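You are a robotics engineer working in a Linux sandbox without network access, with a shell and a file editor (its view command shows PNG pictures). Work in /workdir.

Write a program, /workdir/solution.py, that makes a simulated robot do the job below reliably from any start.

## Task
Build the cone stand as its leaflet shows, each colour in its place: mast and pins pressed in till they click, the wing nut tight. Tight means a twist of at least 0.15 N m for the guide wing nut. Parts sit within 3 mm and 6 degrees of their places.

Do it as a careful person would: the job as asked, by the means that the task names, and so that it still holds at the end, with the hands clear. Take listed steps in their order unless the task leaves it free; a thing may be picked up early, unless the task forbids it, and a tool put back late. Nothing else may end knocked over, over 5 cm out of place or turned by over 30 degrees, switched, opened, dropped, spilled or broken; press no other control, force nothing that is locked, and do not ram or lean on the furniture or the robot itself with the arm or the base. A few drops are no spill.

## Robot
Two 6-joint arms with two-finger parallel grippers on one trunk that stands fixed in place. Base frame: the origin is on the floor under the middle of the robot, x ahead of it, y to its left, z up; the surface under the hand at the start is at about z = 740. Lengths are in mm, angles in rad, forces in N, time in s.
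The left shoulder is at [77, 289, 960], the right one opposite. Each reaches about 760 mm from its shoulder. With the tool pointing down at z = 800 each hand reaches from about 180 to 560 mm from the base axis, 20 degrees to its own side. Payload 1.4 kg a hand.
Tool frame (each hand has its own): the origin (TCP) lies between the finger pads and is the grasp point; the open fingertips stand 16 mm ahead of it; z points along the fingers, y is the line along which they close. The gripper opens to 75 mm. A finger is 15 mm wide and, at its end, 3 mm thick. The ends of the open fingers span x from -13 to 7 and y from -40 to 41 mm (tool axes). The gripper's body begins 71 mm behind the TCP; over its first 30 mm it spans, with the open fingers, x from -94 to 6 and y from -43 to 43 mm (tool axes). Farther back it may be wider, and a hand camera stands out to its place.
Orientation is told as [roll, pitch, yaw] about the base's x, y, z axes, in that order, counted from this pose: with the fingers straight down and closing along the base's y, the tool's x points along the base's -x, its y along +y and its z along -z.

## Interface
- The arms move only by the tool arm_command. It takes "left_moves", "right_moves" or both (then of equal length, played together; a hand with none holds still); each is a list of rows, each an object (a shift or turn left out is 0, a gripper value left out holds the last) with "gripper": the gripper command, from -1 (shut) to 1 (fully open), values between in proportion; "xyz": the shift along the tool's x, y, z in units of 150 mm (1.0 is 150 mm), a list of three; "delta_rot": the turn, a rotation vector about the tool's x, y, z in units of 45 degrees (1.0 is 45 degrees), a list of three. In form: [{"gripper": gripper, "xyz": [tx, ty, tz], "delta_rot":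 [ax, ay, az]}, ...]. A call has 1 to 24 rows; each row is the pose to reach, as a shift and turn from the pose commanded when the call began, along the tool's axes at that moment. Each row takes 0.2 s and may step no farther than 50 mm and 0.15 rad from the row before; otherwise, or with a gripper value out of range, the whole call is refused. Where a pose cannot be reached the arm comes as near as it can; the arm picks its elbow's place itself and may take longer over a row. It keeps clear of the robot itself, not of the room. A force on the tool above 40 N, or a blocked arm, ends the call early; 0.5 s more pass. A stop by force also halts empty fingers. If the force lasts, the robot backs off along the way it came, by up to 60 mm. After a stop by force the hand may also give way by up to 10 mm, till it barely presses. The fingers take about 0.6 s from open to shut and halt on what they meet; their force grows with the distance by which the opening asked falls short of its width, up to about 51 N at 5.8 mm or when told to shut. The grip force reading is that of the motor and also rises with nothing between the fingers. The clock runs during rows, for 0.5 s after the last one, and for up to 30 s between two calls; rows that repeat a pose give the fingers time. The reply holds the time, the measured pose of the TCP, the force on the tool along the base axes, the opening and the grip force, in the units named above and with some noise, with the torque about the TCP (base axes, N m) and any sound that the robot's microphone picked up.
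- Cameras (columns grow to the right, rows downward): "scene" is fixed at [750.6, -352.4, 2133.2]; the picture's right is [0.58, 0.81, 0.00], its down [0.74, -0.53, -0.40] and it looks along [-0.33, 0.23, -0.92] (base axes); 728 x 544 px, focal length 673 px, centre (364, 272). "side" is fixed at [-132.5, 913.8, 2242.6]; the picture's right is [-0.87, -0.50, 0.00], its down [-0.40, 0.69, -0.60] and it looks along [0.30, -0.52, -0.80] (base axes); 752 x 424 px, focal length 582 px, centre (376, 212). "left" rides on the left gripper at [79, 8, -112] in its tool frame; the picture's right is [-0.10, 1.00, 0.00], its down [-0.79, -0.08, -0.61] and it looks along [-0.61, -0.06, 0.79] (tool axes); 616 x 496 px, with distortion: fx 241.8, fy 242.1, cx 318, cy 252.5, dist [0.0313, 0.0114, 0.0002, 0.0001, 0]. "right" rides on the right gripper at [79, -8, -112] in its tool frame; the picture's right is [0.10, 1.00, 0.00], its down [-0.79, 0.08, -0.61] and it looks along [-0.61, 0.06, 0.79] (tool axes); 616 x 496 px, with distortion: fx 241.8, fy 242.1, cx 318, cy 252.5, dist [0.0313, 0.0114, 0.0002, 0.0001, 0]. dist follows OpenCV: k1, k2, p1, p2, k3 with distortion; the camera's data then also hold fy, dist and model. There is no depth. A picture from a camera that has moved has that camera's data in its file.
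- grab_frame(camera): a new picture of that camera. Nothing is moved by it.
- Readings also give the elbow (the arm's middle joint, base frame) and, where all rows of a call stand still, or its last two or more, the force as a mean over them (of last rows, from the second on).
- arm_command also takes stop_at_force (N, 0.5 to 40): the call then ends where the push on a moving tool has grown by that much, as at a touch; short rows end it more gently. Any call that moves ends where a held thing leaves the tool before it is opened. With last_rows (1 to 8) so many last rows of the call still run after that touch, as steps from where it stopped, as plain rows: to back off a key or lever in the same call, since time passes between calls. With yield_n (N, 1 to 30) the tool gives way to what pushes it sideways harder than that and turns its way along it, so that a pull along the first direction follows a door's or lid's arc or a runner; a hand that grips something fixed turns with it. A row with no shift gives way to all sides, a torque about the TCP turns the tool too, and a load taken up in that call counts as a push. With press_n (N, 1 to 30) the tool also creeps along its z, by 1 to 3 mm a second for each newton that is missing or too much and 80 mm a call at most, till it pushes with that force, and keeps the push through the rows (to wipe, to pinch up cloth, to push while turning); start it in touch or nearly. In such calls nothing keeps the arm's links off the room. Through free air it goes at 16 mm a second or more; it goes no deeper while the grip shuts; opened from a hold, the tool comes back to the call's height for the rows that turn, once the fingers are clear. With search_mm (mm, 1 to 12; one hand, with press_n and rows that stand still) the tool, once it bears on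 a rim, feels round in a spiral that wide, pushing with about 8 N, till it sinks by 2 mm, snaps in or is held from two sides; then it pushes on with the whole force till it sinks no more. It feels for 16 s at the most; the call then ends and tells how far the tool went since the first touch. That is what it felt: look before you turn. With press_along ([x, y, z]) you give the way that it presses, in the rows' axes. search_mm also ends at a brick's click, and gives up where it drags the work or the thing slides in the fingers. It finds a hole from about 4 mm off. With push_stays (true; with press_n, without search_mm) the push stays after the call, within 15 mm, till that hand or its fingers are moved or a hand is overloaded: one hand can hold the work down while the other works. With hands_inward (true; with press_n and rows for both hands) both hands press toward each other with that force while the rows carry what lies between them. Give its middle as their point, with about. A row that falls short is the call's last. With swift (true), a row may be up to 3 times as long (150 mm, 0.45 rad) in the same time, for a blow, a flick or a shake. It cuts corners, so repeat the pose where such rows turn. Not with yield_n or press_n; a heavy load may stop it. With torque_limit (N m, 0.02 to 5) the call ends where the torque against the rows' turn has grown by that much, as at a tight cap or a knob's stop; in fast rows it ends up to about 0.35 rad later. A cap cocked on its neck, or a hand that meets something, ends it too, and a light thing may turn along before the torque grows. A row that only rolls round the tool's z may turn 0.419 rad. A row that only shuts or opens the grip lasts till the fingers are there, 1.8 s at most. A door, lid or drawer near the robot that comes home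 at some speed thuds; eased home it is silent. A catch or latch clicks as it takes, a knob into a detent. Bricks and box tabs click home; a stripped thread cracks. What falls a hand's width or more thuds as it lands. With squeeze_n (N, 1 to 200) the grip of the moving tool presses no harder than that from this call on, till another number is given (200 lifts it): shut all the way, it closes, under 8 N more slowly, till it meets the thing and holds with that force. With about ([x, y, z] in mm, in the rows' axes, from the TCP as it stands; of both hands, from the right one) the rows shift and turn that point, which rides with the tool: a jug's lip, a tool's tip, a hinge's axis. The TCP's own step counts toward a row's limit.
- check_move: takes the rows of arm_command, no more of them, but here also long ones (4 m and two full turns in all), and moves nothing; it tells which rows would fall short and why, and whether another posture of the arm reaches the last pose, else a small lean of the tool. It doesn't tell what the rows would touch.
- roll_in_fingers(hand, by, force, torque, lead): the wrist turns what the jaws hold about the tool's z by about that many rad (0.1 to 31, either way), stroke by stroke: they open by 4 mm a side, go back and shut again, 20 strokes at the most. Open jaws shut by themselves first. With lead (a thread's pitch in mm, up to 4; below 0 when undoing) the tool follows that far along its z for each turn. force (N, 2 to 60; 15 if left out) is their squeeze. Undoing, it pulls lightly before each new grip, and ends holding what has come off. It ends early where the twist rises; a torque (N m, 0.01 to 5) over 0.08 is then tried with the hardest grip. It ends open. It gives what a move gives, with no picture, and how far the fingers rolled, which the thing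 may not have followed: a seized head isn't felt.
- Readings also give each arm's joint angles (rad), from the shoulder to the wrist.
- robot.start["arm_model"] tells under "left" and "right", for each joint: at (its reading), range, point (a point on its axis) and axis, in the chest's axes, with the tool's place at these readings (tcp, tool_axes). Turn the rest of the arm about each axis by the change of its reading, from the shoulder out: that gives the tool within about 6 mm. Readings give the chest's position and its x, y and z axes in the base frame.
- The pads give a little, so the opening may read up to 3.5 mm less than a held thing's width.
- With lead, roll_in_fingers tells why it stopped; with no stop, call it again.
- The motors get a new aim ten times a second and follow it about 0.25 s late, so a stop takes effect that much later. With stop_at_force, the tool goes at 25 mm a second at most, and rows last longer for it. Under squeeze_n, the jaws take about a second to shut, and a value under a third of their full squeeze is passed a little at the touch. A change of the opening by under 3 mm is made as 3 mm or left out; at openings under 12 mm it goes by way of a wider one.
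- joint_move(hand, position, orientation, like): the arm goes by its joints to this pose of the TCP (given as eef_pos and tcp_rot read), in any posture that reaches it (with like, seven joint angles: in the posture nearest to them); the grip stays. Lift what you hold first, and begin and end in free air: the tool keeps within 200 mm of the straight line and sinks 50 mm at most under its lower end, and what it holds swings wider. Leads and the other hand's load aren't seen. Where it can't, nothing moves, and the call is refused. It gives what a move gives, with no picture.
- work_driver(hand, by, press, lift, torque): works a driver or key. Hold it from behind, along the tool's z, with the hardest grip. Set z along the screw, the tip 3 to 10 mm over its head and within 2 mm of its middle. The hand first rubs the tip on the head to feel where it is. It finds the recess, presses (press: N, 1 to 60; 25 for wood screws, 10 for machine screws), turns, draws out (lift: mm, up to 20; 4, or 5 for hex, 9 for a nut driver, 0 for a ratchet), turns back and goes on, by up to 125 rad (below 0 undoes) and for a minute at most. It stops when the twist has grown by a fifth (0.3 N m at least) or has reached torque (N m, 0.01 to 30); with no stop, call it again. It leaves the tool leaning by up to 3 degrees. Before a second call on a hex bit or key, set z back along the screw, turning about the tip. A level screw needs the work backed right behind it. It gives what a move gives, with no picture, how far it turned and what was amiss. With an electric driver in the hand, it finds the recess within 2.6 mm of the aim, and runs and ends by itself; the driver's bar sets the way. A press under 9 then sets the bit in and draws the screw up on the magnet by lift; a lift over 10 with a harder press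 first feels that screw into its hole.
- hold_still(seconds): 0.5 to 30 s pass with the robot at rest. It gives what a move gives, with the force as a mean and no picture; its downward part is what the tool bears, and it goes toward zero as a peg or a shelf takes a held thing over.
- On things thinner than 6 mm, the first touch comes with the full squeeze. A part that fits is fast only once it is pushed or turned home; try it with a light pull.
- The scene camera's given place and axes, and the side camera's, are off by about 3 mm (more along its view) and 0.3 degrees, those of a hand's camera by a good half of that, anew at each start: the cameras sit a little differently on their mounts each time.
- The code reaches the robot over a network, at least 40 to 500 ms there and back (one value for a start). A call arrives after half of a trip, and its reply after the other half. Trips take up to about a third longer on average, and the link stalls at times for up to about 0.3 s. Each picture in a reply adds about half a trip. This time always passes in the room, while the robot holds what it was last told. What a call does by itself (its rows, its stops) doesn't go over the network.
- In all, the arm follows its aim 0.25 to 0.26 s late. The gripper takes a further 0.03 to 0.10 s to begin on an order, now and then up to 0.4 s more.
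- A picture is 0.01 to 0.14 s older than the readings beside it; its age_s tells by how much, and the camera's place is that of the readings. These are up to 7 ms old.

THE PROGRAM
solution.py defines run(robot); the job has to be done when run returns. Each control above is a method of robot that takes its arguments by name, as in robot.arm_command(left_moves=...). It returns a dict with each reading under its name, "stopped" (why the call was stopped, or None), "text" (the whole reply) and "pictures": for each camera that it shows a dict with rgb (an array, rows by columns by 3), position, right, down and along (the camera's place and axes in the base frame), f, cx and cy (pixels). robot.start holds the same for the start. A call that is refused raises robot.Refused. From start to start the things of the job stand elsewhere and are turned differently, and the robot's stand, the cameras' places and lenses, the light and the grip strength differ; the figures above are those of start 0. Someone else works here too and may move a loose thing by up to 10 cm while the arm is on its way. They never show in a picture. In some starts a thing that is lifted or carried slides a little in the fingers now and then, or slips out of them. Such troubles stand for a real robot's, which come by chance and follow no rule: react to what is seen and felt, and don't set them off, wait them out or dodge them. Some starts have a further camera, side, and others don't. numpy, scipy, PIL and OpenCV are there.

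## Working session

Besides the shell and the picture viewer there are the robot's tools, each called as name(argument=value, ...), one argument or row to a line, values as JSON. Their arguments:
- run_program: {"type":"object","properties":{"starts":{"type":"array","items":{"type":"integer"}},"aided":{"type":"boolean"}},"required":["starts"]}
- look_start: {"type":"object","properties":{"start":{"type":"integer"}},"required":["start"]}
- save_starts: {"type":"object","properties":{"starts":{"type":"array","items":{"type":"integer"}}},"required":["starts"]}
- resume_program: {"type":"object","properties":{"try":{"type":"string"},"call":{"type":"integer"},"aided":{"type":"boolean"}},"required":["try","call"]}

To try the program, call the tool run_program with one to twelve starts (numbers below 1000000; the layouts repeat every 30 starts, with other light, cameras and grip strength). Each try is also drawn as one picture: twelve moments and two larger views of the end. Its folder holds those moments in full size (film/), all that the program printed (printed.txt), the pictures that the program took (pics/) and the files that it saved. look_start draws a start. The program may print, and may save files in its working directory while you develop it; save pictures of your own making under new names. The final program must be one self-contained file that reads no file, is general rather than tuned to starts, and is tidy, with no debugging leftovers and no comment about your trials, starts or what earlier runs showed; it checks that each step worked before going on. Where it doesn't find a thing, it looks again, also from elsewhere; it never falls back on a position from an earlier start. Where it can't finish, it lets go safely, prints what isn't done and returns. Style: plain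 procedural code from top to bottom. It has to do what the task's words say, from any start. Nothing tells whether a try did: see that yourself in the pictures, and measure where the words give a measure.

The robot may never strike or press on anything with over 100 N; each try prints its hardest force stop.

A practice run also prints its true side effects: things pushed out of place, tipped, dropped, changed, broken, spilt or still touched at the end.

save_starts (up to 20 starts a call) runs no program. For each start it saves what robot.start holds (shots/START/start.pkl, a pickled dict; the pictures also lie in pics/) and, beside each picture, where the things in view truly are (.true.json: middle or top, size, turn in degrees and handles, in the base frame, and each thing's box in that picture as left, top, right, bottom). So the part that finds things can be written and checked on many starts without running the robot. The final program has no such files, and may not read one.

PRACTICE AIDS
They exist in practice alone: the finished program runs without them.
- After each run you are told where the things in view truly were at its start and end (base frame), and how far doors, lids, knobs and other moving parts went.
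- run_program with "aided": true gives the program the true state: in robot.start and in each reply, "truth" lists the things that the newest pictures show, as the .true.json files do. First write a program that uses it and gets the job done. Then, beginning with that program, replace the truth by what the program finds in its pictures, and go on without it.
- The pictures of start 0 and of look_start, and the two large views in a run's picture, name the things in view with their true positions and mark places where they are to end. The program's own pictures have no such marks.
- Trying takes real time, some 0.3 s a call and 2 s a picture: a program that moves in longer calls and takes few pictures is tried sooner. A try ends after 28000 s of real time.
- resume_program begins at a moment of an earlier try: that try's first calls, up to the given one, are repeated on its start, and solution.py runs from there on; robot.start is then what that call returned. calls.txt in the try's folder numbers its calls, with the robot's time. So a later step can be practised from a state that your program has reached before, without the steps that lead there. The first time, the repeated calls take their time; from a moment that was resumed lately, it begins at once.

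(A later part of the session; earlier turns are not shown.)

```bash
cd /workdir; cat src/c_vision.py
```

```text
# ---------------------------------------------------------------- the filter: arms, cameras and things

ARM_GUESS = np.array([[0, 0.3, 0.1, 0, 0, 0], [0, 0.05, 0, 0.4, 0.9, 0], [0.12, 0.04, 0.01, 0.02, 0.04, 0.03], [0] * 6]) * DEG
ARM_DOUBT = np.array([[0.4, 0.5, 0.5, 2.5, 2, 2], [0.001, 0.02, 0.04, 0.1, 0.35, 0.1], [0.03] * 6, [0.05, 0.05, 0.06, 0.08, 0.08, 0.08]]) * DEG
PLAY = np.array([0.15, 0.06, 0.04, 0.03, 0.08, 0.04]) * DEG


def doubt(along, about):
    """Six standard deviations from mm and degrees."""
    return np.r_[np.broadcast_to(along, 3), np.broadcast_to(about, 3) * DEG]


def reserve(sigmas):
    count = len(world.cov)
    world.cov = np.pad(world.cov, (0, len(sigmas)))
    world.cov[count:, count:] = np.diag(np.square(sigmas))
    return slice(count, count + len(sigmas))


def add_frame(local, sigmas, parent=None, **fields):
    frame = Record(local=local, parent=parent, slot=reserve(sigmas), **fields)
    world.frames.append(frame)
    return frame


def add_thing(kind, local=None, sigmas=np.zeros(6), parent=None):
    """Something with a shape. It has no pose till it is found."""
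    thing = add_frame(local, sigmas, parent, kind=kind, model=MODELS[kind], built=False, last_seen=None, perch=None, misses=0, caught=False)
    world.things.append(thing)
    return thing


def known(*kinds):
    return [thing for thing in world.things if thing.local is not None and (thing.kind in kinds or not kinds)]


def put(thing, local, sigmas, parent=None):
    """Forgets what was known of the thing's pose and starts anew."""
    thing.local, thing.parent = local, parent
    world.cov[thing.slot], world.cov[:, thing.slot] = 0, 0
    loosen(thing, sigmas)


def loosen(thing, sigmas, about=np.eye(4)):
    """Adds doubt to the thing's pose, in the axes of a frame that sits at about in it."""
    spread = carry_over(inverse(about)) * sigmas
    world.cov[thing.slot, thing.slot] += spread @ spread.T


def error_terms(arm, q):
    """What each row of an arm's errors is multiplied by: offset, sag, play, the rest."""
    return np.stack([1 + 0 * q, weight_torques(arm.hand, q), -arm.slack + 0 * q, 1 + 0 * q], -2)


def true_joints(arm, q):
    return q + np.sum(error_terms(arm, q) * arm.errors, -2)


def readings_for(arm, joints):
    """What the joints read when they truly stand at these angles."""
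    q = 2 * joints - true_joints(arm, joints)
    return q + joints - true_joints(arm, q)


def true_links(arm, joints):
    return links(arm.hand, joints, arm.shoulder.local)


def joints_at(arm, T):
    """The true joint angles that put the tool at T."""
    return solve_joints(arm.hand, inverse(arm.shoulder.local) @ T @ inverse(arm.tool.local))


def pose(frame):
    if frame is None:
        return np.eye(4)
    if frame in world.arms.values():
        return true_links(frame, true_joints(frame, frame.q))[6]
    return pose(frame.parent) @ frame.local


def sway(frame):
    """How the frame moves, in its own axes, with each unknown of the filter."""
    if frame is None:
        return np.zeros((6, len(world.cov)))
    if frame in world.arms.values():
        local = inverse(frame.shoulder.local) @ pose(frame)
        out = carry_over(local) @ sway(frame.shoulder)
        J = np.kron(np.eye(2), local[:3, :3].T) @ jacobian(frame.hand, true_joints(frame, frame.q))
        out[:, frame.slot] = np.hstack([J * term for term in error_terms(frame, frame.q)])
        return out
    out = carry_over(frame.local) @ sway(frame.parent)
    out[:, frame.slot] += np.eye(6)
    return out


def correct(change):
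    for arm in world.arms.values():
        arm.errors = arm.errors + change[arm.slot].reshape(4, 6)
    for frame in world.frames:
        if frame.local is not None:
            frame.local = frame.local @ step_pose(change[frame.slot])


def tie(thing, rows):
    """Makes the error of the thing's pose the one that these rows give."""
    world.cov[thing.slot] = rows @ world.cov
    world.cov[:, thing.slot] = world.cov @ rows.T


def attach(thing, parent, alike=np.eye(4)):
    """From now on the thing moves with that parent. Its own axes may be turned by a turn that leaves it alike."""
    local = inverse(pose(parent)) @ pose(thing) @ alike
    tie(thing, carry_over(alike) @ sway(thing) - carry_over(local) @ sway(parent))
    thing.local, thing.parent = local, parent


def assume(thing, other, local, sigmas, about=np.eye(4)):
    """Takes in that the thing sits at local in the other frame, as far as these doubts go in the axes at about."""
    now = inverse(pose(other)) @ pose(thing)
    rows = carry_over(about) @ (sway(thing) - carry_over(now) @ sway(other))
    gain = world.cov @ rows.T @ np.linalg.inv(rows @ world.cov @ rows.T + np.diag(np.square(sigmas)))
    correct(gain @ pose_step(inverse(now @ about) @ local @ about))
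    world.cov -= gain @ rows @ world.cov
    world.cov = (world.cov + world.cov.T) / 2


def put_seen(thing, T, sigmas, camera):
    """Like put, for a thing that this camera saw lying on the table: it shares the camera's error."""
    ray = T[:3, 3] - pose(camera)[:3, 3]
    level = np.diag([1.0, 1, 1, 0, 0, 1])
    level[:3, Z] -= ray / ray[Z]
    to_base = np.kron(np.eye(2), T[:3, :3])
    thing.local, thing.parent = T, None
    tie(thing, to_base.T @ level @ to_base @ carry_over(inverse(pose(camera)) @ T) @ sway(camera))
    loosen(thing, sigmas)


def note_joints(arm, q):
    """Takes in a reading of the joints. What is known of the arm's lesser errors fades as it moves."""
    moved_by = q - arm.q
    arm.slack = np.clip(arm.slack + moved_by / PLAY, -1, 1)
    kept = np.exp(-np.linalg.norm(moved_by) / 0.6 - np.minimum(abs(moved_by) / (0.5 * DEG), 1) * 0.1)
    rest = slice(arm.slot.stop - 6, arm.slot.stop)
    arm.errors[3] *= kept
    world.cov[rest] *= kept[:, None]
    world.cov[:, rest] *= kept
    world.cov[rest, rest] += np.diag((1 - kept ** 2) * ARM_DOUBT[3] ** 2)
    arm.q, arm.lead = q, arm.lead - moved_by


def note(reply):
    """Takes in the readings of a reply."""
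    for hand, arm in world.arms.items():
        T = shift(*np.subtract(reply[hand + '_eef_pos'], SHOULDER[hand]))
        T[:3, :3] = Rotation.from_euler('xyz', reply[hand + '_tcp_rot']).as_matrix() @ turn(Y, np.pi)[:3, :3]
        q = solve_joints(hand, T)
        note_joints(arm, np.delete(reply[hand + '_joint angles'], 2) if np.isnan(q).any() else q)
        arm.opening = float(reply[hand + '_width'])
        arm.squeezes = arm.squeezes[-1], reply[hand + '_finger_force']
        arm.force = np.array(reply[hand + '_ft_force'], float)
        arm.moment = np.array(reply[hand + '_moment'], float)
        for side, tip in zip((1, -1), arm.fingers):
            tip.local = shift(y=side * arm.opening / 2) @ np.diag([1.0, side, 1, 1])
    return reply


def given_pose(data):
    u, _, v = np.linalg.svd(np.array([data['right'], data['down'], data['along']]).T)
    T = shift(*data['position'])
    T[:3, :3] = u @ v
    return T


def set_up(robot):
    world.__dict__.update(robot=robot, cov=np.zeros((0, 0)), frames=[], things=[], arms={}, cameras={},
                          random=np.random.default_rng(0), variety=0.0, shyness=0.0, clicks=0, slip=None)
    for hand in SIDE:
        arm = Record(hand=hand, q=np.delete(robot.start[hand + '_joint angles'], 2), slack=np.zeros(6),
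                     lead=np.zeros(6), droop=np.zeros(6), errors=ARM_GUESS.copy(), slot=reserve(ARM_DOUBT.ravel()),
                     load=None, grip_point=np.zeros(3), squeezes=(0, 0))
        arm.shoulder = add_frame(shift(*SHOULDER[hand]) @ turn(Y, -0.9 * DEG), doubt((10, 6, 3), (0.3, 0.5, 0.3)))
        arm.tool = add_frame(shift(-1.1, 0, 2.1), doubt(0.7, (0.2, 0.3, 0.4)), arm)
        arm.fingers = [Record(model=MODELS['finger'], kind='finger') for _ in range(2)]
        world.arms[hand] = arm
    note(robot.start)
    for name, data in robot.start['pictures'].items():
        if name in SIDE:
            arm = world.arms[name]
            mount = inverse(links(name, arm.q, shift(*SHOULDER[name]))[6]) @ given_pose(data)
            world.cameras[name] = add_frame(inverse(arm.tool.local) @ mount, doubt((1.5, 1.5, 3), 0.2), arm.tool, gain=None, mount=mount)
            assume(arm.tool, None, links(name, arm.q, shift(*SHOULDER[name]))[6], doubt((5, 6, 5), 90))
        else:
            world.cameras[name] = add_frame(given_pose(data), doubt(3.0, 0.25), gain=None)
    add_thing('trunk', np.eye(4))


# ---------------------------------------------------------------- pictures

TABLE_RGB = np.array([92.0, 108.0, 133.0])
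COLOURS = {  # mean and spread of log(red / green), log(blue / green) and log brightness
    'table': ((-0.15, 0.2, 4.68), (0.03, 0.04, 0.35)),
    'base': ((-0.065, -0.02, 4.8), (0.03, 0.04, 0.45)),
    'wood': ((0.16, -0.28, 4.7), (0.045, 0.08, 0.4)),
    'cream': ((-0.01, -0.08, 5.2), (0.03, 0.045, 0.35)),
    'paper': ((-0.02, 0.02, 5.1), (0.03, 0.04, 0.4)),
    'red': ((1.0, 0.09, 4.33), (0.25, 0.12, 0.5)),
    'green': ((-0.6, -0.32, 4.5), (0.17, 0.1, 0.5)),
    'gold': ((0.25, -0.72, 4.45), (0.08, 0.2, 0.5)),
    'blue': ((-0.27, 0.53, 4.15), (0.1, 0.11, 0.5)),
    'white': ((-0.04, 0.03, 4.9), (0.03, 0.035, 0.45)),
    'black': ((-0.04, 0.08, 3.8), (0.06, 0.09, 0.3)),
    'brass': ((0.22, -0.7, 4.3), (0.08, 0.18, 0.7)),
}


def project(picture, points):
    """Pixels of points given in the camera's frame."""
    lens = picture.lens
    flat = points[..., :2] / np.maximum(points[..., 2:], 1)
    square = np.minimum(np.sum(flat * flat, -1, keepdims=True), 4)
    return flat * (1 + lens.k[0] * square + lens.k[1] * square ** 2) * lens.f + lens.centre


def read_at(image, pixels):
    columns = np.clip(pixels[..., 0] + 0.5, 0, image.shape[1] - 1).astype(int)
    return image[np.clip(pixels[..., 1] + 0.5, 0, image.shape[0] - 1).astype(int), columns]


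def in_sight(picture, points, pixels):
    """Inside the picture and not behind the robot."""
    return (points[..., Z] > 25) & (points[..., Z] < read_at(picture.depth, pixels))


def hidden_by(thing, eyes, points, shrink):
    """Which lines of sight pass through the thing."""
    T = inverse(pose(thing))
    eyes, rays = apply(T, eyes + 0 * points), (points - eyes) @ T[:3, :3].T
    shape = thing.model
    nearest = np.clip(np.sum(rays * (shape.middle - eyes), 1) / np.sum(rays * rays, 1), 0, 1)
    close = np.linalg.norm(eyes + rays * nearest[:, None] - shape.middle, axis=1) < shape.radius
    toward = rays[close] @ shape.planes[:, :3].T
    meets = (shape.planes[:, 3] - shrink - eyes[close] @ shape.planes[:, :3].T) / np.where(abs(toward) < 1e-9, 1e-9, toward)
    enters = np.maximum.reduceat(np.where(toward < 0, meets, 0), shape.firsts, 1)
    leaves = np.minimum.reduceat(np.where(toward > -1e-9, meets, 1), shape.firsts, 1)
    close[close] = (np.maximum(enters, 0) < np.minimum(leaves, 1)).any(1)
    return close


def robot_balls(arm):
    frames = true_links(arm, true_joints(arm, arm.q))
    balls = hand_balls(arm.hand, arm.opening)
    centres, radii = arm_balls(frames)
    return np.vstack([apply(pose(arm.tool), balls[:, :3]), centres]), np.r_[balls[:, 3], radii]


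def robot_depth(picture):
    """For each pixel, the depth from which on the robot hides things. The border counts as hidden."""
    depth = np.full(picture.rgb.shape[:2], np.inf, np.float32)
    centres, radii = (np.concatenate(part) for part in zip(*map(robot_balls, world.arms.values())))
    centres = apply(inverse(picture.pose), centres)
    for i in np.argsort(-centres[:, Z]):
        x, y, z = centres[i]
        if z > radii[i] + 12 and np.hypot(x, y) < 1.7 * z + radii[i]:
            size = (radii[i] + 1.0) * picture.lens.f[0] * np.linalg.norm(centres[i]) / z ** 2 + 1
            cv2.circle(depth, [int(v) for v in project(picture, centres[i]).round()], int(size + 0.5), z - radii[i], -1)
    depth[:4], depth[-4:], depth[:, :4], depth[:, -4:] = 0, 0, 0, 0
    return depth


def tints(rgb):
    logs = np.log(rgb + 8)
    return np.stack([logs[..., 0] - logs[..., 1], logs[..., 2] - logs[..., 1], logs.mean(-1)], -1)


def balance(picture):
    """Gains that give the table top, the commonest colour on the table's plane, its usual look."""
    camera = picture.camera
    tables = known('table')
    x, y = np.meshgrid(np.linspace(-1, 1, 36), np.linspace(-1, 1, 36))
    grid = np.c_[x.ravel(), y.ravel(), 0 * x.ravel()]
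    spots = apply(pose(tables[0]), grid * (400, 410, 0) + (415, -425, 0)) if tables else grid * (320, 380, 0) + (540, -30, TABLE)
    seen = apply(inverse(picture.pose), spots)
    pixels = project(picture, seen)
    free = in_sight(picture, seen, pixels)
    for thing in known():
        free[free] = ~hidden_by(thing, picture.pose[:3, 3], spots[free] + (0, 0, 1), -6 * (thing.kind != 'table'))
    if free.sum() < 30:
        return camera.gain if camera.gain is not None else np.ones(3)
    colours = read_at(cv2.blur(picture.rgb, (3, 3)), pixels[free])
    scaled = tints(colours) / (0.035, 0.045, 0.35)
    alike = max(cKDTree(scaled).query_ball_point(scaled[::3], 1), key=len)
    camera.gain = TABLE_RGB / np.maximum(np.median(colours[alike], 0), 5)
    return camera.gain


def develop(name, data):
    lens = Record(f=np.array([data['f'], data.get('fy', data['f'])]), centre=np.array([data['cx'], data['cy']]),
                  k=data.get('dist', (0, 0)))
    camera = world.cameras[name]
    if name in SIDE:
        q = solve_joints(name, inverse(shift(*SHOULDER[name])) @ given_pose(data) @ inverse(camera.mount))
        if abs(q - world.arms[name].q).max() > 0.8 * DEG:
            note_joints(world.arms[name], q)
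    picture = Record(name=name, camera=camera, lens=lens, pose=pose(camera), rgb=data['rgb'].astype(np.float32), maps={})
    picture.depth = robot_depth(picture)
    picture.rgb *= balance(picture).astype(np.float32)
    picture.tints = tints(cv2.GaussianBlur(picture.rgb, (0, 0), 0.6))
    return picture


def photograph(*names):
    return [develop(name, world.robot.grab_frame(camera=name)['pictures'][name]) for name in names]


def oddness(picture):
    """Bare metal has no colour of its own: it is what stands out from the floor round it."""
    half = int(np.clip(30 * picture.lens.f[0] / (picture.pose[Z, 3] - TABLE), 5, 45))
    floor = tints(cv2.medianBlur(np.clip(picture.rgb, 0, 255).astype(np.uint8), 2 * half + 1).astype(np.float32))
    change = (picture.tints - floor) / np.float32((0.07, 0.09, 0.25))
    contrast = np.sum(np.square(change), -1)
    shaded = np.maximum(likeness(picture, 'wood'), 0.8 * likeness(picture, 'table')) * np.clip(2 - change[..., 2], 0.4, 1)
    coloured = np.max([likeness(picture, 'red'), likeness(picture, 'green'), 0.8 * shaded], 0)
    return contrast ** 2 / (1 + contrast ** 2) * (1 - coloured)


def likeness(picture, colour, blur=0):
    """For each pixel, from 0 to 1, how well it has that colour."""
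    if (colour, blur) not in picture.maps:
        if blur:
            alike = cv2.GaussianBlur(likeness(picture, colour), (0, 0), blur)
        elif colour.startswith('not '):
< truncated lines 335-463 >
...values, 0))


def nudge(rows, step):
    """Corrects the filter's values, not its doubts, so that these rows make that step."""
    correct(world.cov @ rows.T @ np.linalg.lstsq(rows @ world.cov @ rows.T, step, rcond=1e-12)[0])


def aim_roughly(picture):
    """Finds the pose of a camera that may be off by many pixels."""
    rows = sway(picture.camera)
    spread = root(rows @ world.cov @ rows.T)
    angle = np.linalg.norm(spread[3:5]) + np.linalg.norm(spread[:2]) / 400
    if angle * picture.lens.f[0] < 5:
        return
    mark_taken(picture, ())
    marks = [(thing, inverse(picture.pose) @ pose(thing)) for thing in known()
             if thing.kind not in ('table', 'pin', 'washer', 'nut') and thing.model.paint]

    def score(steps, scale):
        cameras = picture.pose @ inverse(step_pose(steps))
        return sum(match([picture], thing.model, cameras @ view, 0.6 * scale * angle * np.linalg.norm(view[:3, 3]))
                   for thing, view in marks)

    nudge(rows, climb(score, spread, rounds=7, count=200)[0])
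    picture.pose = pose(picture.camera)


def home_in(thing, pictures, sigmas, about=np.eye(4)):
    """If the thing matches the pictures clearly better close by, moves it there and loosens its pose. Returns the best match."""
    start = pose(thing) @ about
    for picture in pictures:
        mark_taken(picture, ())
    reach = np.linalg.norm(sigmas[:3]) + 0.5 * np.linalg.norm(sigmas[3:]) * thing.model.radius

    def score(steps, scale):
        return (match(pictures, thing.model, start @ step_pose(steps) @ inverse(about), 0.4 * reach * scale)
                - 0.004 * np.sum(np.square(steps / (sigmas + 1e-9)), 1))

    step, best = climb(score, np.diag(sigmas), rounds=8)
    gain = best - score(np.zeros((1, 6)), 0.06)[0]
    log('  home', thing.kind, '%.2f gain %.2f' % (best, gain), step / doubt(1, 1))
    if gain > 0.08:
        thing.local = thing.local @ about @ step_pose(step) @ inverse(about)
        loosen(thing, 0.6 * sigmas, about)
    return best


def edge_peaks(picture, pixels, normals, reach):
    """Offsets and strengths of the three clearest edges along each normal."""
    steps = np.arange(-2 * reach - 4, 2 * reach + 5) * 0.5
    profile = 0
    for aside in (-1, 0, 1):
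        at = (pixels[:, None] + steps[:, None] * normals[:, None] + aside * normals[:, None, ::-1] * (-1, 1)).astype(np.float32)
        profile = profile + cv2.remap(picture.rgb, at[..., 0], at[..., 1], cv2.INTER_CUBIC, borderMode=cv2.BORDER_REPLICATE) / 3
    taps = np.arange(-3, 4) * 0.5
    kernel = taps * np.exp(-taps ** 2 / 0.845)
    slope = np.linalg.norm(cv2.filter2D(profile, -1, (kernel / (kernel @ taps))[None].astype(np.float32)), axis=2)[:, 3:-3]
    before, here, after = slope[:, :-2], slope[:, 1:-1], slope[:, 2:]
    peaks = np.where((here > before) & (here >= after), here, 0)
    offsets = steps[4:-4] + 0.25 * (before - after) / np.minimum(before - 2 * here + after, -1e-6)
    order = np.argsort(-peaks, 1)[:, :3]
    return np.take_along_axis(offsets, order, 1), np.take_along_axis(peaks, order, 1)


def trace(sight):
    """Pixels, normals and weights of a sight's samples, and how they move with the thing's pose."""
    view = sight.view @ step_pose(sight.step)
    points = sight.samples[:, :3]
    seen = apply(view, points)
    pixels = project(sight.picture, seen)
    along = project(sight.picture, apply(view, points + sight.samples[:, 3:])) - pixels
    normals = unit(along[:, ::-1] * (1, -1))
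    moves = np.stack([np.sum((project(sight.picture, seen + 0.01 * axis) - pixels) * normals, 1) / 0.01
                      for axis in view[:3, :3].T], 1)
    sight.pixels, sight.normals, sight.weights = pixels, normals, np.minimum(np.linalg.norm(along, axis=1) / 2, 1)
    sight.moves = np.hstack([moves, np.cross(points, moves)])


def sights_of(picture, things):
    """The edges that the picture should show, thing by thing."""
    eye = picture.pose[:3, 3]
    marks = [(thing, pose(thing), sway(thing), np.eye(4)) for thing in things]
    arm = world.arms.get(picture.name)
    if arm and not arm.load and arm.opening > 20:
        marks += [(tip, pose(arm.tool), sway(arm.tool), tip.local) for tip in arm.fingers]
    sights = []
    for thing, T, rows, inner in marks:
        view = inverse(picture.pose) @ T
        samples, facing = outline(thing.model, inverse(view @ inner)[:3, 3])
        samples = np.hstack([apply(inner, samples[:, :3]), samples[:, 3:] @ inner[:3, :3].T])
        if thing.kind != 'finger':
            seen = apply(view, samples[:, :3])
            facing &= in_sight(picture, seen, project(picture, seen)) & (abs(apply(T, samples[:, :3])[:, Z] - TABLE + 14) > 15.3)
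        if facing.sum() >= 8:
            sights.append(Record(picture=picture, thing=thing, view=view, samples=samples[facing], step=np.zeros(6),
                                 rows=rows - carry_over(view) @ sway(picture.camera), points=apply(T, samples[facing, :3])))
    if not sights:
        return []
    points = np.vstack([sight.points for sight in sights])
    covered = np.any([hidden_by(thing, eye, points, 0.4) for thing in known()], 0)
    for sight, lost in zip(sights, np.split(covered, np.cumsum([len(sight.points) for sight in sights]))):
        sight.samples = sight.samples[~lost]
    return [sight for sight in sights if len(sight.samples) >= 8]


def sight_floor(sight):
    """The doubt that stays however many samples agree, since light and blur shift whole edges."""
    centre = sight.samples[:, :3].mean(0)
    ray = centre - inverse(sight.view)[:3, 3]
    distance = np.linalg.norm(ray)
    spread = sight.pixels - sight.pixels.mean(0)
    size, width = np.sqrt(np.mean(spread ** 2)) + 1, np.mean(abs(np.sum(spread * sight.normals, 1))) + 1
    axes = shift(*centre)
    axes[:3, :3] = np.linalg.svd(ray[None])[2][::-1].T
    axes[:3, X] *= np.linalg.det(axes[:3, :3])
    across = distance / sight.picture.lens.f[0]
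    floor = carry_over(inverse(axes)) * 0.2 * np.array([across, across, distance / width, 2 / size, 2 / size, 0.7 / size])
    return floor @ floor.T


def fit(pictures, things=None, trial=False):
    """Fits the filter to pictures of one moment, unless it is a trial. Returns for each thing how well and how much it was seen."""
    things = known() if things is None else things
    sights = [sight for picture in pictures for sight in sights_of(picture, [t for t in things if t.kind not in ROUGH])]
    if not sights:
        return {}
    rows = np.vstack([sight.rows for sight in sights])
    prior = rows @ world.cov @ rows.T
    for i, sight in enumerate(sights):
        sight.block = slice(6 * i, 6 * i + 6)
        trace(sight)
        prior[sight.block, sight.block] += sight_floor(sight)
        sight.spread = np.sqrt(np.sum(sight.moves @ prior[sight.block, sight.block] * sight.moves, 1)).clip(0.5, 5)
        sight.trusted = True
    scales = [scale for scale in (1, 0.6, 0.35, 0.2) if scale * max(sight.spread.max() for sight in sights) > 0.8] + [0, 0]
    for last, scale in enumerate(scales, 1 - len(scales)):
        for sight in sights:
            trace(sight)
            sight.kernel = np.maximum(scale * sight.spread, 0.55)[:, None]
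            offsets, strengths = edge_peaks(sight.picture, sight.pixels, sight.normals, int(2 * sight.kernel.max() + 1.5))
            sight.offsets = offsets + (sight.moves @ sight.step)[:, None]
            sight.merits = np.clip((strengths - 3) / 10, 0, 1) * strengths / np.maximum(strengths[:, :1], 1e-6)
        for _ in range(3):
            certainty, pull = np.zeros(prior.shape), np.zeros(len(prior))
            for sight in sights:
                odds = sight.merits * np.exp(-0.5 * ((sight.offsets - (sight.moves @ sight.step)[:, None]) / sight.kernel) ** 2)
                odds /= odds.sum(1, keepdims=True) + 0.1
                sight.quality = odds.sum(1) @ sight.weights / (sight.weights.sum() + 1e-6)
                sight.trusted &= last < 0 or sight.quality > 0.33
                weights = sight.trusted * 0.3 * sight.weights / sight.kernel[:, 0] ** 2
                certainty[sight.block, sight.block] = sight.moves.T @ (sight.moves * (weights * odds.sum(1))[:, None])
                pull[sight.block] = sight.moves.T @ (weights * np.sum(odds * sight.offsets, 1))
            system = np.eye(len(prior)) + certainty @ prior
            lever = np.linalg.solve(system, pull)
            for sight in sights:
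                sight.step = prior[sight.block] @ lever
    if not trial:
        gain = world.cov @ rows.T
        correct(gain @ lever)
        world.cov -= gain @ np.linalg.solve(system, certainty) @ gain.T
        world.cov = (world.cov + world.cov.T) / 2
    verdicts = {}
    for picture in pictures:
        picture.pose, picture.sights = pose(picture.camera), [sight for sight in sights if sight.picture is picture]
    for sight in sights:
        good, amount = verdicts.get(sight.thing, (0, 0))
        verdicts[sight.thing] = (good + sight.quality * sight.weights.sum(), amount + sight.weights.sum())
    return {thing: (good / (amount + 1e-6), amount) for thing, (good, amount) in verdicts.items()}


ROUGH = ('table', 'leaflet', 'neighbours', 'trunk')


# ---------------------------------------------------------------- searching

def floor_under(points, without=None):
    """The height of the table, or of the deck that lies on it, under these points."""
    height = np.full(points.shape[:-1], TABLE)
    for thing in known():
        if thing.model.deck and thing is not without:
            half_x, half_y, top = thing.model.deck
            local = apply(inverse(pose(thing)), points)
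            height = np.where((abs(local[..., X]) < half_x) & (abs(local[..., Y]) < half_y), TABLE + top, height)
    return height


def laid_down(thing, poses):
    """The poses, raised or lowered till the thing touches what is under it."""
    skin = apply(poses, thing.model.skin)
    floor = TABLE if thing.model.deck or thing.kind in ROUGH else floor_under(skin, thing)
    return shift(z=np.max(floor - skin[..., Z], -1) - 30 * (thing.kind == 'table')) @ poses


def on_table(points, beyond=0.0):
    local = apply(inverse(pose(known('table')[0])), points)
    return (abs(local[..., X] - 415) < 407 + beyond) & (abs(local[..., Y] + 437) < 429 + beyond)


def search(thing, pictures, centre, radius, rests=None, yaws=None, seeds=6):
    """Looks for the thing lying about. Returns guesses (score, pose, doubts), the best one first."""
    shape = thing.model
    centred = shift(*-shape.middle)
    pitch = float(np.clip(shape.radius / 9, 3, 12)) if thing.kind not in ('mast', 'guide', 'rack', 'pin') else 5.0
    x, y = np.meshgrid(*[np.arange(-r, r + 1, pitch) for r in np.broadcast_to(radius, 2)])
    places = np.c_[x.ravel(), y.ravel(), 0 * x.ravel()] + (*centre[:2], 0)
    fixture = shape.deck or thing.kind in ROUGH
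    places = places if fixture else places[on_table(places, 30 * (pictures[-1].name != 'scene'))]
    places[:, Z] = TABLE if fixture else floor_under(places, thing)
    for picture in pictures:
        mark_taken(picture, [other for other in known() if other is not thing and other.kind not in ('table', 'neighbours')
                             and not (other.kind == 'rack' and thing.kind in ('mast', 'guide'))])
    found = []
    for rest in (shape.rests if rests is None else rests) if len(places) else ():
        period = 2 * np.pi / (1 if abs(rest[Z, Z]) < 0.999 else shape.repeats or 1e9)
        turns = np.arange(0, period, np.clip(1.3 * pitch / shape.radius, 3 * DEG, 20 * DEG)) if yaws is None else yaws
        lying = shift(z=-apply(rest @ centred, shape.skin)[:, Z].min() - 30 * (thing.kind == 'table')) @ rest @ centred
        height = (lying @ np.r_[shape.middle, 1])[Z]
        fits = 0
        for picture in pictures:
            points = apply(inverse(picture.pose), places + (0, 0, height))
            pixels = project(picture, points)
            size = int(np.clip(0.3 * shape.radius * picture.lens.f[0] / np.abs(points[:, Z]).mean(), 2, 12))
            hints = cv2.dilate(likeness(picture, next(iter(shape.paint)), 1) * ~picture.taken, np.ones((size, size)))
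            fits = fits + read_at(hints, pixels) * in_sight(picture, points, pixels)
        likely = places if fixture else places[fits > 0.4 * fits.max()]
        likely = likely[world.random.permutation(len(likely))[:6000]]
        for yaw in turns if len(likely) else ():
            poses = shift(*likely.T) @ turn(Z, yaw) @ lying
            scores = in_lots(lambda lot: sum(colour_match(picture, shape, lot, blur_for(picture, likely[0], pitch / 2), 24)
                                             for picture in pictures), poses)
            poses = poses[np.argsort(-scores)[:30 + 8000 // len(turns)]]
            scores = match(pictures, shape, poses, pitch / 2)
            found += [(scores[i], poses[i].copy(), rest, height) for i in np.argsort(-scores)[:3 + 40 // len(turns)]]
    chosen = []
    for _, T, rest, height in sorted(found, key=lambda entry: -entry[0]):
        if len(chosen) < seeds and all(mismatch(shape, T, other) > 0.35 * min(shape.radius, 60) for other, _, _ in chosen):
            chosen.append((T, rest, height))
    return sorted((settle_guess(thing, pictures, *guess, pitch) for guess in chosen), key=lambda entry: -entry[0])


def mismatch(shape, A, B):
    """How far apart two poses of a shape are."""
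    return np.linalg.norm(apply(A, shape.skin[::5]) - apply(B, shape.skin[::5]), axis=1).mean()


def settle_guess(thing, pictures, T, rest, height, pitch):
    """Refines a guess. A thing may lean where it lies at the edge of a deck."""
    shape = thing.model
    middle = shift(*apply(T, shape.middle[None])[0])
    around = floor_under(apply(T, shape.skin[None] + 4 * round_about(4)[:, None]), thing)
    leans = np.ptp(around) > 0 and not shape.deck and thing.kind not in ('mast', *ROUGH)
    spread = doubt((0.7 * pitch, 0.7 * pitch, 0), (10 * leans, 10 * leans, np.clip(50 * pitch / shape.radius, 2, 12)))

    def poses(steps):
        return laid_down(thing, middle @ step_pose(steps) @ inverse(middle) @ T)

    def score(steps, scale):
        tried = poses(steps)
        centres = apply(tried, shape.middle[None])[:, 0]
        propped = np.maximum(centres[:, Z] - height - floor_under(centres, thing), 0) * leans
        unusual = 0.1 * (rest is not shape.rests[0] and thing.kind != 'nut')
        return match(pictures, shape, tried, 0.7 * pitch * scale) - unusual - 0.005 * propped - 0.08 * np.hypot(steps[:, 3], steps[:, 4])

    step, best = climb(score, np.diag(spread), rounds=12 if leans else 6)
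    tilted = np.hypot(step[3], step[4]) > 5 * DEG
    step[3:5] *= tilted
    T = poses(step[None])[0]
    lean = 6 if tilted else 3 if leans or thing.kind == 'nut' else 0.15
    sigmas = doubt((2, 2, 0.1 + lean / 4), (lean, lean, np.clip(150 / shape.radius, 1, 6)))
    return best, T, np.concatenate([np.sqrt(T[:3, :3].T ** 2 @ half ** 2) for half in (sigmas[:3], sigmas[3:])])
```

```bash
cd /workdir; sed -n 333,466p src/c_vision.py; grep -n "trunk" src/*.py
```

```text
            alike = cv2.GaussianBlur(likeness(picture, colour), (0, 0), blur)
        elif colour.startswith('not '):
            alike = 1 - likeness(picture, colour[4:])
        elif colour == 'chrome':
            alike = likeness(picture, 'steel')
        elif colour == 'steel':
            alike = oddness(picture)
        else:
            mean, spread = np.array(COLOURS[colour], np.float32)
            alike = 1 / (1 + (np.sum(np.square((picture.tints - mean) / spread), -1) / 6) ** 3)
        picture.maps[colour, blur] = alike
    return picture.maps[colour, blur]


def grain(picture, blur=0):
    """Edges as vectors of twice their angle, of length 1 on a clear edge."""
    if blur not in picture.maps:
        if blur:
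            picture.maps[blur] = cv2.GaussianBlur(grain(picture), (0, 0), blur) * np.float32(np.hypot(1, 0.9 * blur))
        else:
            gx, gy = (cv2.Scharr(picture.rgb, -1, dx, 1 - dx) / 32 for dx in (1, 0))
            peak = cv2.dilate(np.sum(gx * gx + gy * gy, -1), np.ones((3, 3))) + 60
            picture.maps[blur] = np.dstack([np.sum(gx * gx - gy * gy, -1), np.sum(2 * gx * gy, -1)]) / peak[..., None]
    return picture.maps[blur]


def outline(shape, eye, stride=1):
    """Edge samples (point, step) for one or many places of the eye, and which of them face it."""
    edges = shape.edges[::stride]
    sight = unit(eye[..., None, :] - edges[:, :3])
    samples = [np.broadcast_to(edges[:, :6] * (1, 1, 1, stride, stride, stride), eye.shape[:-1] + (len(edges), 6))]
    facing = [np.maximum(np.sum(sight * edges[:, 6:9], -1), np.sum(sight * edges[:, 9:], -1)) > 0.12]
    for z0, r0, z1, r1 in shape.cones:
        count = int(np.clip((z1 - z0) / 1.5 / stride, 2, 40))
        u = (np.arange(count) + 0.5) / count
        cosine = (r0 + (r1 - r0) * (eye[..., Z] - z0) / (z1 - z0)) / np.maximum(np.hypot(eye[..., X], eye[..., Y]), 1e-6)
        for side in (1, -1):
            angle = np.arctan2(eye[..., Y], eye[..., X]) + side * np.arccos(np.clip(cosine, -1, 1))
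            out = np.stack([np.cos(angle), np.sin(angle), 0 * angle], -1)[..., None, :]
            foot, rise = r0 * out + (0, 0, z0), (r1 - r0) * out + (0, 0, z1 - z0)
            samples.append(np.concatenate([foot + u[:, None] * rise, rise / count + 0 * u[:, None]], -1))
            facing.append(np.repeat((abs(cosine) < 0.98)[..., None], count, -1))
    return np.concatenate(samples, -2), np.concatenate(facing, -1)


def in_lots(function, poses):
    """Keeps the arrays small."""
    return np.concatenate([function(lot) for lot in np.array_split(poses, 1 + len(poses) // 300)])


def colour_match(picture, shape, poses, blur=0, most=60):
    """For each pose, from -1 to 1, whether the shape's faces have their colours. Chrome that mirrors the floor looks like it."""
    views = inverse(picture.pose) @ poses
    eyes = inverse(views)[:, None, :3, 3]
    total, weight = 0, 1e-6
    for colour, spots in shape.paint.items():
        spots = spots[::1 + len(spots) // most]
        sight = unit(eyes - spots[:, :3])
        facing = np.sum(sight * spots[:, 3:], -1)
        rising = np.sum((2 * facing[..., None] * spots[:, 3:] - sight) * poses[:, None, Z, :3], -1)
        facing = np.clip(facing, 0, 0.6) * (np.clip(0.5 + 3 * rising, -0.3, 1) if colour == 'chrome' else 1)
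        points = apply(views, spots[:, :3])
        pixels = project(picture, points)
        counts = facing * in_sight(picture, points, pixels) * ~read_at(picture.taken, pixels)
        total = total + np.sum(counts * (2 * read_at(likeness(picture, colour, blur), pixels) - 1), 1)
        weight = weight + abs(facing).sum(1)
    return total / weight


def edge_match(picture, shape, poses, blur=0):
    """For each pose, up to 1, whether the shape's edges are there."""
    views = inverse(picture.pose) @ poses
    samples, facing = outline(shape, inverse(views)[:, :3, 3], 1 + len(shape.edges) // 160)
    points = apply(views, samples[..., :3])
    pixels = project(picture, points)
    along = project(picture, apply(views, samples[..., :3] + samples[..., 3:])) - pixels
    length = np.linalg.norm(along, axis=-1) + 1e-6
    edge = read_at(grain(picture, blur), pixels)
    agrees = (edge[..., 0] * (along[..., 1] ** 2 - along[..., 0] ** 2) - 2 * edge[..., 1] * along[..., 0] * along[..., 1])
    weight = facing * np.sqrt(length)
    counts = weight * in_sight(picture, points, pixels) * ~read_at(picture.taken, pixels)
    return np.sum(counts * np.clip(agrees / length ** 2, -0.3, 1), 1) / (weight.sum(1) + 1e-6)


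def mark_taken(picture, things):
    """Marks the pixels that these things account for. A deck stays free but for its edges."""
    taken = np.zeros(picture.depth.shape, np.uint8)
    for thing in things:
        view = inverse(picture.pose) @ pose(thing)
        if thing.model.deck:
            samples, facing = outline(thing.model, inverse(view)[:3, 3])
            ends = apply(view, samples[facing, None, :3] + samples[facing, None, 3:] * np.array([[-0.5], [0.5]]))
            cv2.polylines(taken, project(picture, ends[ends[:, 0, Z] > 20]).round().astype(np.int32), False, 1, 2)
        for _, corners in thing.model.solids[bool(thing.model.deck):]:
            points = apply(view, corners + 8 * (thing.kind in ROUGH) * np.sign(corners - corners.mean(0)))
            if points[:, Z].min() > 20:
                hull = cv2.convexHull(project(picture, points).round().astype(np.int32))
                cv2.fillConvexPoly(taken, hull, 1)
                cv2.polylines(taken, [hull], True, 1, 2)
    picture.taken = taken > 0


def blur_for(picture, place, spread):
    """The blur that suits a search with this spread in mm."""
    pixels = spread * picture.lens.f[0] / np.linalg.norm(place - picture.pose[:3, 3])
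    return (0, 1, 2, 4, 8)[np.searchsorted((1.2, 2.5, 5, 10), pixels)]


def match(pictures, shape, poses, spread=0.0):
    scores = 0
    for picture in pictures:
        blur = blur_for(picture, poses[0, :3, 3], spread)
        scores += in_lots(lambda lot: 0.5 * colour_match(picture, shape, lot, blur // 2) + edge_match(picture, shape, lot, blur), poses)
    return scores / len(pictures)


def climb(score, spread, rounds=6, count=120):
    """The step, drawn ever more narrowly from this spread (a matrix), that scores best."""
    best = np.zeros(len(spread))
    for scale in np.geomspace(1, 0.06, rounds):
        steps = best + scale * world.random.normal(size=(count, spread.shape[1])) @ spread.T
        steps[0] = best
        scores = score(steps, scale)
        order = np.argsort(-scores)
        best = steps[order[:1 if scale < 0.07 else 4]].mean(0)
    return best, scores[order[0]]


def root(cov):
    values, vectors = np.linalg.eigh(cov)
    return vectors * np.sqrt(np.maximum(values, 0))


def nudge(rows, step):
src/b_shapes.py:217:    'trunk': model(bulk(box((-80, 160), (-427, 427), (795, 856), 'black')), bulk(box((-90, -5), (-42, 42), (850, 1900), 'black'))),
src/c_vision.py:197:    add_thing('trunk', np.eye(4))
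src/c_vision.py:634:ROUGH = ('table', 'leaflet', 'neighbours', 'trunk')
src/d_motion.py:16:    """The room that is left before the robot, going by its readings, keeps the hand off its trunk or upper arm."""
src/d_motion.py:20:    to_trunk = gaps_to(*known('trunk'), hand, balls[:, 3] + np.where(balls[:, X] > 20, 1, 12)).min(1)
src/d_motion.py:22:    return np.minimum(to_trunk, to_arm) - world.shyness
```

```bash
cd /workdir; sed -n '/^def look_at/,$p' src/d_motion.py; sed -n '/^def views_of/,/^def look_at/p' src/d_motion.py | head -60; grep -n "^def " src/d_motion.py
```

```text
def look_at(arm, point, distance=200.0, unlike=(), steep=1.0):
    """Takes a picture of the place from a free spot, if it can from another direction than the given ones."""
    tools = view_poses(arm, point, distance * np.array([1, 1.25, 1.6]), (-15, 0, 15, 30, 45, 60))
    if not len(tools):
        return None
    eyes = (tools @ world.cameras[arm.hand].local)[:, :3, 3]
    sights = unit(eyes - point)
    joints = joints_at(arm, tools)
    costs = (np.linalg.norm(eyes - point, axis=1) / distance + 1.5 * abs(steep - sights[:, Z]) + 0.15 * abs(joints - arm.q).max(1)
             - 2 * sight_lines_free(eyes, point + 12 * round_about(4) + (0, 0, 25 * (steep == 1)), world.arms[OTHER[arm.hand]]))
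    for direction in unlike:
        costs += 3 * np.maximum(abs(sights @ direction) - 0.5, 0) ** 2 + 6 * np.maximum(sights @ direction - 0.85, 0)
    order = np.argsort(costs)[:200]
    for i in order[path_gaps(arm, joints[order]) > 25][:4]:
        if route(arm, joints[i]):
            travel(arm, joints[i])
            picture, = photograph(arm.hand)
            aim_roughly(picture)
            picture.direction = sights[i]
            return picture
    return None
5:def gaps_to(thing, centres, radii):
15:def own_gaps(arm, joints, opening):
25:def hand_gaps(arm, tools, opening, skip=(), other=True, berth=5.0):
34:def ball_gaps(arm, centres, radii, skip=(), other=True):
49:def path_gaps(arm, joints):
59:def reach_room(arm, tools):
67:def between(arm, a, b, step, turn_step):
75:def route(arm, goal, margin=18.0):
127:def in_short_steps(arm, commands):
138:def rows_for(arm, commands, opening=None):
147:def lose(thing, why):
155:def command(arm, commands, opening=None, **options):
175:def bearing(arm, q, force):
181:def set_droop(arm, droop):
186:def play(arm, joints, opening=None, touching=False, force=0.0, far=False, **options):
209:def push(arm, force, drop=0.0):
216:def travel(arm, goal, opening=None):
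228:def glide(arm, T, step=10.0, **options):
240:def settle(arm, T, point, slack, tries=4):
252:def fold(arm, swing=-0.35):
258:def make_way(arm):
264:def sight_lines_free(eyes, points, arm):
275:def view_poses(arm, point, distances, pitches):
284:def look_at(arm, point, distance=200.0, unlike=(), steep=1.0):
```

```bash
cd /workdir; sed -n 1,283p src/d_motion.py
```

```text
# ---------------------------------------------------------------- room to move

def gaps_to(thing, centres, radii):
    """The gap between a thing and each ball."""
    shape = thing.model
    local = apply(inverse(pose(thing)), centres)
    gaps = np.linalg.norm(local - shape.middle, axis=-1) - shape.radius
    near = gaps - radii < 40
    gaps[near] = np.maximum.reduceat(local[near] @ shape.planes[:, :3].T - shape.planes[:, 3], shape.firsts, 1).min(1)
    return gaps - radii


def own_gaps(arm, joints, opening):
    """The room that is left before the robot, going by its readings, keeps the hand off its trunk or upper arm."""
    frames, balls = links(arm.hand, readings_for(arm, joints), shift(*SHOULDER[arm.hand])), hand_balls(arm.hand, opening)
    hand = apply(frames[6], balls[:, :3])
    own = np.concatenate([apply(frames[0], COLUMN), apply(frames[1], LINK_BALLS[1][:, :3])], 1)
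    to_trunk = gaps_to(*known('trunk'), hand, balls[:, 3] + np.where(balls[:, X] > 20, 1, 12)).min(1)
    to_arm = (np.linalg.norm(hand[:, ::-2, None] - own[:, None], axis=3).min(2) - balls[::-2, 3]).min(1) - 52
    return np.minimum(to_trunk, to_arm) - world.shyness


def hand_gaps(arm, tools, opening, skip=(), other=True, berth=5.0):
    """The room round the hand and arm at each of these reachable tool poses. All but the fingers get a berth."""
    balls, joints = hand_balls(arm.hand, opening), joints_at(arm, tools)
    balls[2 * len(FINGER_BALLS):, 3] += berth
    centres, radii = arm_balls(true_links(arm, joints))
    centres, radii = np.concatenate([apply(tools, balls[:, :3]), centres], 1), np.r_[balls[:, 3], radii + berth]
    return np.minimum(own_gaps(arm, joints, opening) + 8 - 2 * berth, ball_gaps(arm, centres, radii, skip, other))


def ball_gaps(arm, centres, radii, skip=(), other=True):
    gaps = np.full(len(centres), 40.0)
    low, high = centres.min((0, 1)) - 100, centres.max((0, 1)) + 100
    for thing in known():
        middle = apply(pose(thing), thing.model.middle[None])[0]
        if thing not in skip and np.linalg.norm(np.clip(middle, low, high) - middle) < thing.model.radius:
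            gaps = np.minimum(gaps, gaps_to(thing, centres, radii).min(1))
    if other:
        others, sizes = robot_balls(world.arms[OTHER[arm.hand]])
        for centre, size in zip(others, sizes):
            if (centre > low).all() and (centre < high).all():
                gaps = np.minimum(gaps, (np.linalg.norm(centres - centre, axis=2) - radii).min(1) - size - 8)
    return gaps


def path_gaps(arm, joints):
    """The room round the arm and what it holds at each of these true joint angles."""
    tools = true_links(arm, joints)[6] @ arm.tool.local
    load = arm.load
    gaps = hand_gaps(arm, tools, arm.opening, (load,))
    if load:
        gaps = np.minimum(gaps, ball_gaps(arm, apply(tools @ load.local, load.model.skin), 0.0, (load,)))
    return gaps


def reach_room(arm, tools):
    """The joints need room both as they read and as they stand. Where a stretched elbow makes the two differ much,
    the arm's errors no longer follow their model."""
    read = readings_for(arm, joints_at(arm, tools))
    real = solve_joints(arm.hand, inverse(shift(*SHOULDER[arm.hand])) @ tools @ inverse(arm.tool.local))
    return np.fmin(np.minimum(joint_room(read), joint_room(real) + 0.025), 0.3 - (read - real)[..., 2])


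def between(arm, a, b, step, turn_step):
    """Joint angles from a to b, so many that the tool and wrist step no farther than given."""
    tools = links(arm.hand, np.linspace(a, b, 13))[6]
    steps = pose_step(inverse(tools[:-1]) @ tools[1:])
    count = 12 * max(np.linalg.norm(steps[:, :3], axis=1).max() / step, np.linalg.norm(steps[:, 3:], axis=1).max() / turn_step)
    return np.linspace(a, b, int(max(count, abs(b - a).max() / turn_step)) + 2)[1:]


def route(arm, goal, margin=18.0):
    """Corners, as true joint angles, of a free way to the goal. Close to its ends less room will do."""
    start = true_joints(arm, arm.q)
    ends = np.array([start, goal])
    end_tools, end_gaps = links(arm.hand, ends)[6], path_gaps(arm, ends)

    def free(a, b):
        joints = between(arm, a, b, 14, 0.07)
        apart = inverse(end_tools)[:, None] @ links(arm.hand, joints)[6]
        distances = np.linalg.norm(apart[..., :3, 3], axis=-1) + 40 * np.linalg.norm(apart[..., :3, :3] - np.eye(3), axis=(2, 3))
        return (path_gaps(arm, joints) > np.minimum(margin, (end_gaps[:, None] - 2 + 0.15 * distances).min(0))).all()

    def exits(end, tool):
        count = 50
        rises = world.random.uniform((-150, -60, 0), (40, 60, 220), (count, 3)) * np.linspace(0.25, 1.2, count)[:, None]
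        rises[:4] = (0, 0, 40), (0, 0, 90), (-30, 0, 150), -80 * tool[:3, Z]
        pitches = world.random.uniform(0, 0.6, count) * (np.arange(count) >= 4)
        joints = np.vstack([np.r_[end[0], PARKED[1:]], solve_joints(arm.hand, shift(*rises.T) @ tool @ turn(Y, -pitches))])
        joints = joints[joint_room(joints) > 0.03]
        return joints[path_gaps(arm, joints) > margin / 2][:20]

    if free(start, goal):
        return [goal]
    nodes = np.vstack([ends, exits(start, end_tools[0]), exits(goal, end_tools[1])])
    lengths = np.linalg.norm(nodes[:, None] - nodes, axis=2) + 0.3
    lengths[0, 1] = lengths[1, 0] = np.inf
    cleared, failures = np.zeros(lengths.shape, bool), np.zeros(len(nodes))
    for _ in range(120):
        distances, previous = dijkstra(lengths + ~cleared * (failures[:, None] + failures), indices=1, return_predecessors=True)
        if np.isinf(distances[0]):
            break
        way = [0]
        while way[-1] != 1:
            way.append(previous[way[-1]])
        for i, j in zip(way, way[1:]):
            if not (cleared[i, j] or free(nodes[i], nodes[j])):
                lengths[i, j] = lengths[j, i] = np.inf
                failures[[i, j]] += 0.3
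                break
            cleared[i, j] = cleared[j, i] = True
        else:
            return list(nodes[way[1:]])
    return None


# ---------------------------------------------------------------- moving

FRICTION = np.array([[0.26, 0.1, 0.1, 0.3, 0.36, 0.28], [0, 0.065, 0.045, 0.15, 0, 0]]) * DEG  # idle, and per N m of load
STIFFNESS = np.array([80.0, 80, 80, 10, 10, 10])  # N m per rad
PARKED = np.array([-1.4, -0.5, 1.75, 1.0, np.pi / 2, 0.0])


def in_short_steps(arm, commands):
    """Steps that are too long for one row are halved."""
    chain = np.vstack([arm.q + arm.lead, commands])
    tools = links(arm.hand, chain)[6]
    steps = pose_step(inverse(tools[:-1]) @ tools[1:])
    long = (np.linalg.norm(steps[:, :3], axis=1) > 48) | (np.linalg.norm(steps[:, 3:], axis=1) > 0.145)
    if not long.any():
        return commands
    return in_short_steps(arm, np.insert(commands, np.flatnonzero(long), (chain[:-1] + chain[1:])[long] / 2, 0))


def rows_for(arm, commands, opening=None):
    """The rows of a call for these joint angles."""
    steps = pose_step(inverse(links(arm.hand, arm.q + arm.lead)[6]) @ links(arm.hand, commands)[6])
    rows = [{'xyz': (step[:3] / 150).tolist(), 'delta_rot': (step[3:] / (np.pi / 4)).tolist()} for step in steps]
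    if opening is not None:
        rows[0]['gripper'] = float(np.clip(opening / 37.5 - 1, -1, 1))
    return rows


def lose(thing, why):
    thing.last_seen, thing.misses = pose(thing)[:3, 3], 2
    thing.local, thing.parent, thing.model, thing.caught = None, None, MODELS[thing.kind], False
    for arm in world.arms.values():
        arm.load = None if arm.load is thing else arm.load
    raise Trouble(f'the {thing.kind} {why}')


def command(arm, commands, opening=None, **options):
    """One call. The lead is how far the command lies beyond the readings."""
    commands = in_short_steps(arm, commands)[:24]
    try:
        reply = note(world.robot.arm_command(**{arm.hand + '_moves': rows_for(arm, commands, opening)}, **options))
    except world.robot.Refused as refusal:
        raise Trouble(f'a move of the {arm.hand} arm was refused ({refusal})')
    world.clicks += 'snap' in reply['text'] or 'click' in reply['text']
    world.shyness = 4.0 if "robot's body" in reply['text'] else world.shyness
    short = re.search(r'out of reach.*?row (\d+)', reply['text'])
    last = min(int(short.group(1)), len(commands)) - 1 if short else -1
    arm.lead = np.zeros(6) if reply['stopped'] else np.clip(commands[last], JOINT_LOW, JOINT_HIGH) - arm.q
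    reply['stopped'] = reply['stopped'] or bool(short)
    arm.droop = arm.droop * (not reply['stopped'])
    if arm.load and (arm.opening < 0.4 * arm.width or arm.load.kind == 'pad' and max(arm.squeezes) < 0.4):
        world.slip = arm, arm.load
        lose(arm.load, 'has left the fingers')
    return reply


def bearing(arm, q, force):
    """How far each soft joint must be commanded ahead for the gripped point to push straight down with that force."""
    lever = links(arm.hand, q)[6][:3, :3] @ arm.grip_point
    return jacobian(arm.hand, q).T @ np.r_[0, 0, -force, np.cross(lever, (0, 0, -force))] / 1000 / STIFFNESS


def set_droop(arm, droop):
    """Counts so much of the way from the readings to the command as droop, and the rest as lead."""
    arm.lead, arm.droop = arm.lead + arm.droop - droop, droop


def play(arm, joints, opening=None, touching=False, force=0.0, far=False, **options):
    """Leads the arm through true joint angles, a row each, making up for friction and play. Ends at a stop.
    In free air, most of what the arm then falls short by is put down to its droop, but only a little of it close to the work."""
    for part in np.array_split(joints, 1 + (len(joints) - 1) // 20):
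        before, slack, commands = true_joints(arm, arm.q), arm.slack, []
        frictions = FRICTION[0] + FRICTION[1] * abs(weight_torques(arm.hand, part))
        lead = arm.lead
        for wanted, reading, friction in zip(part, readings_for(arm, part), frictions):
            lead = np.clip(lead + 3 * (wanted - before), -friction, friction)
            slack = np.clip(slack + (wanted - before) / (0.1 * DEG), -1, 1)
            commands.append(reading + lead + arm.errors[2] * (slack - arm.slack) + bearing(arm, reading, force))
            before = wanted
        reply = command(arm, np.array(commands), opening, **options)
        if reply['stopped']:
            arm.lead *= touching
            break
        if far:
            arm.lead, arm.droop = 0.7 * lead + 0.3 * arm.lead, np.zeros(6)
        elif not touching:
            set_droop(arm, np.clip(arm.droop + 0.7 * (arm.lead - lead), -2 * friction, 2 * friction))
    return reply


def push(arm, force, drop=0.0):
    """Pushes straight down from where the tool is, or from so much lower."""
    goal = arm.q + np.linalg.solve(jacobian(arm.hand, arm.q), (0, 0, -drop, 0, 0, 0)) + bearing(arm, arm.q, force)
    count = min(len(between(arm, arm.q + arm.lead, goal, 12, 0.05)), 20)
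    return command(arm, np.vstack([np.linspace(arm.q + arm.lead, goal, count + 1)[1:], goal, goal]))


def travel(arm, goal, opening=None):
    """Goes through free air to true joint angles."""
    for _ in range(3):
        corners = None if np.isnan(goal).any() else route(arm, goal) or route(arm, goal, 12) or route(arm, goal, 7)
        if corners is None:
            raise Trouble(f'no free way for the {arm.hand} arm')
        legs = [between(arm, a, b, 36, 0.11) for a, b in zip([true_joints(arm, arm.q)] + corners, corners)]
        if not play(arm, np.vstack([np.vstack([leg, leg[-1]]) for leg in legs]), opening, far=True)['stopped']:
            return
    raise Trouble(f'the {arm.hand} arm is held up')


def glide(arm, T, step=10.0, **options):
    """Moves the tool straight to T, or as far that way as the arm reaches."""
    here = pose(arm.tool)
    way = pose_step(inverse(here) @ T)
    count = int(max(np.linalg.norm(way[:3]) / step, np.linalg.norm(way[3:]) / (0.006 * step))) + 1
    joints = joints_at(arm, blend(here, T, np.arange(1, count + 1) / count))
    joints = joints[np.cumprod(joint_room(readings_for(arm, joints)) > -0.04) > 0]
    if not len(joints):
        raise Trouble(f'the {arm.hand} arm cannot reach')
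    return play(arm, np.vstack([joints, joints[-1]]), **options)


def settle(arm, T, point, slack, tries=4):
    """Glides to T again and again till a point of the tool is within the slack, given along the base's axes."""
    for _ in range(tries):
        off = apply(pose(arm.tool), point[None])[0] - apply(T, point[None])[0]
        log('      off', off)
        if np.linalg.norm(off / slack) < 1:
            return True
        if glide(arm, T, 5)['stopped']:
            break
    return False


def fold(arm, swing=-0.35):
    """Folds the arm up, swung outward at least so far."""
    if arm.q[0] > swing + 0.1 or abs(arm.q - PARKED)[1:].max() > 0.2:
        travel(arm, np.r_[swing, PARKED[1:]])


def make_way(arm):
    fold(world.arms[OTHER[arm.hand]])


# ---------------------------------------------------------------- looking

def sight_lines_free(eyes, points, arm):
    """For each eye, the share of the points that neither a thing nor this arm hides."""
    starts, ends = np.repeat(eyes, len(points), 0), np.tile(points, (len(eyes), 1))
    hidden = np.any([hidden_by(thing, starts, ends, 0.5) for thing in known()], 0)
    rays = ends - starts
    for centre, radius in zip(*robot_balls(arm)):
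        nearest = np.clip(np.sum(rays * (centre - starts), 1) / np.sum(rays * rays, 1), 0, 1)
        hidden |= np.linalg.norm(starts + nearest[:, None] * rays - centre, axis=1) < radius
    return 1 - hidden.reshape(len(eyes), -1).mean(1)


def view_poses(arm, point, distances, pitches):
    """Tool poses from which the hand's camera has the point in the clear part of its picture."""
    yaws, pitches, distances, rises = (a.ravel() for a in np.meshgrid(np.arange(0, 360, 15) * DEG, np.array(pitches) * DEG,
                                                                    distances, (0.25, 0.6)))
    seen = apply(world.cameras[arm.hand].local, unit(np.c_[0 * rises, -rises, 1 + 0 * rises]) * distances[:, None])
    tools = tool_pose(point, yaws, pitches) @ shift(*-seen.T)
    return tools[reach_room(arm, tools) > 0.08]
```

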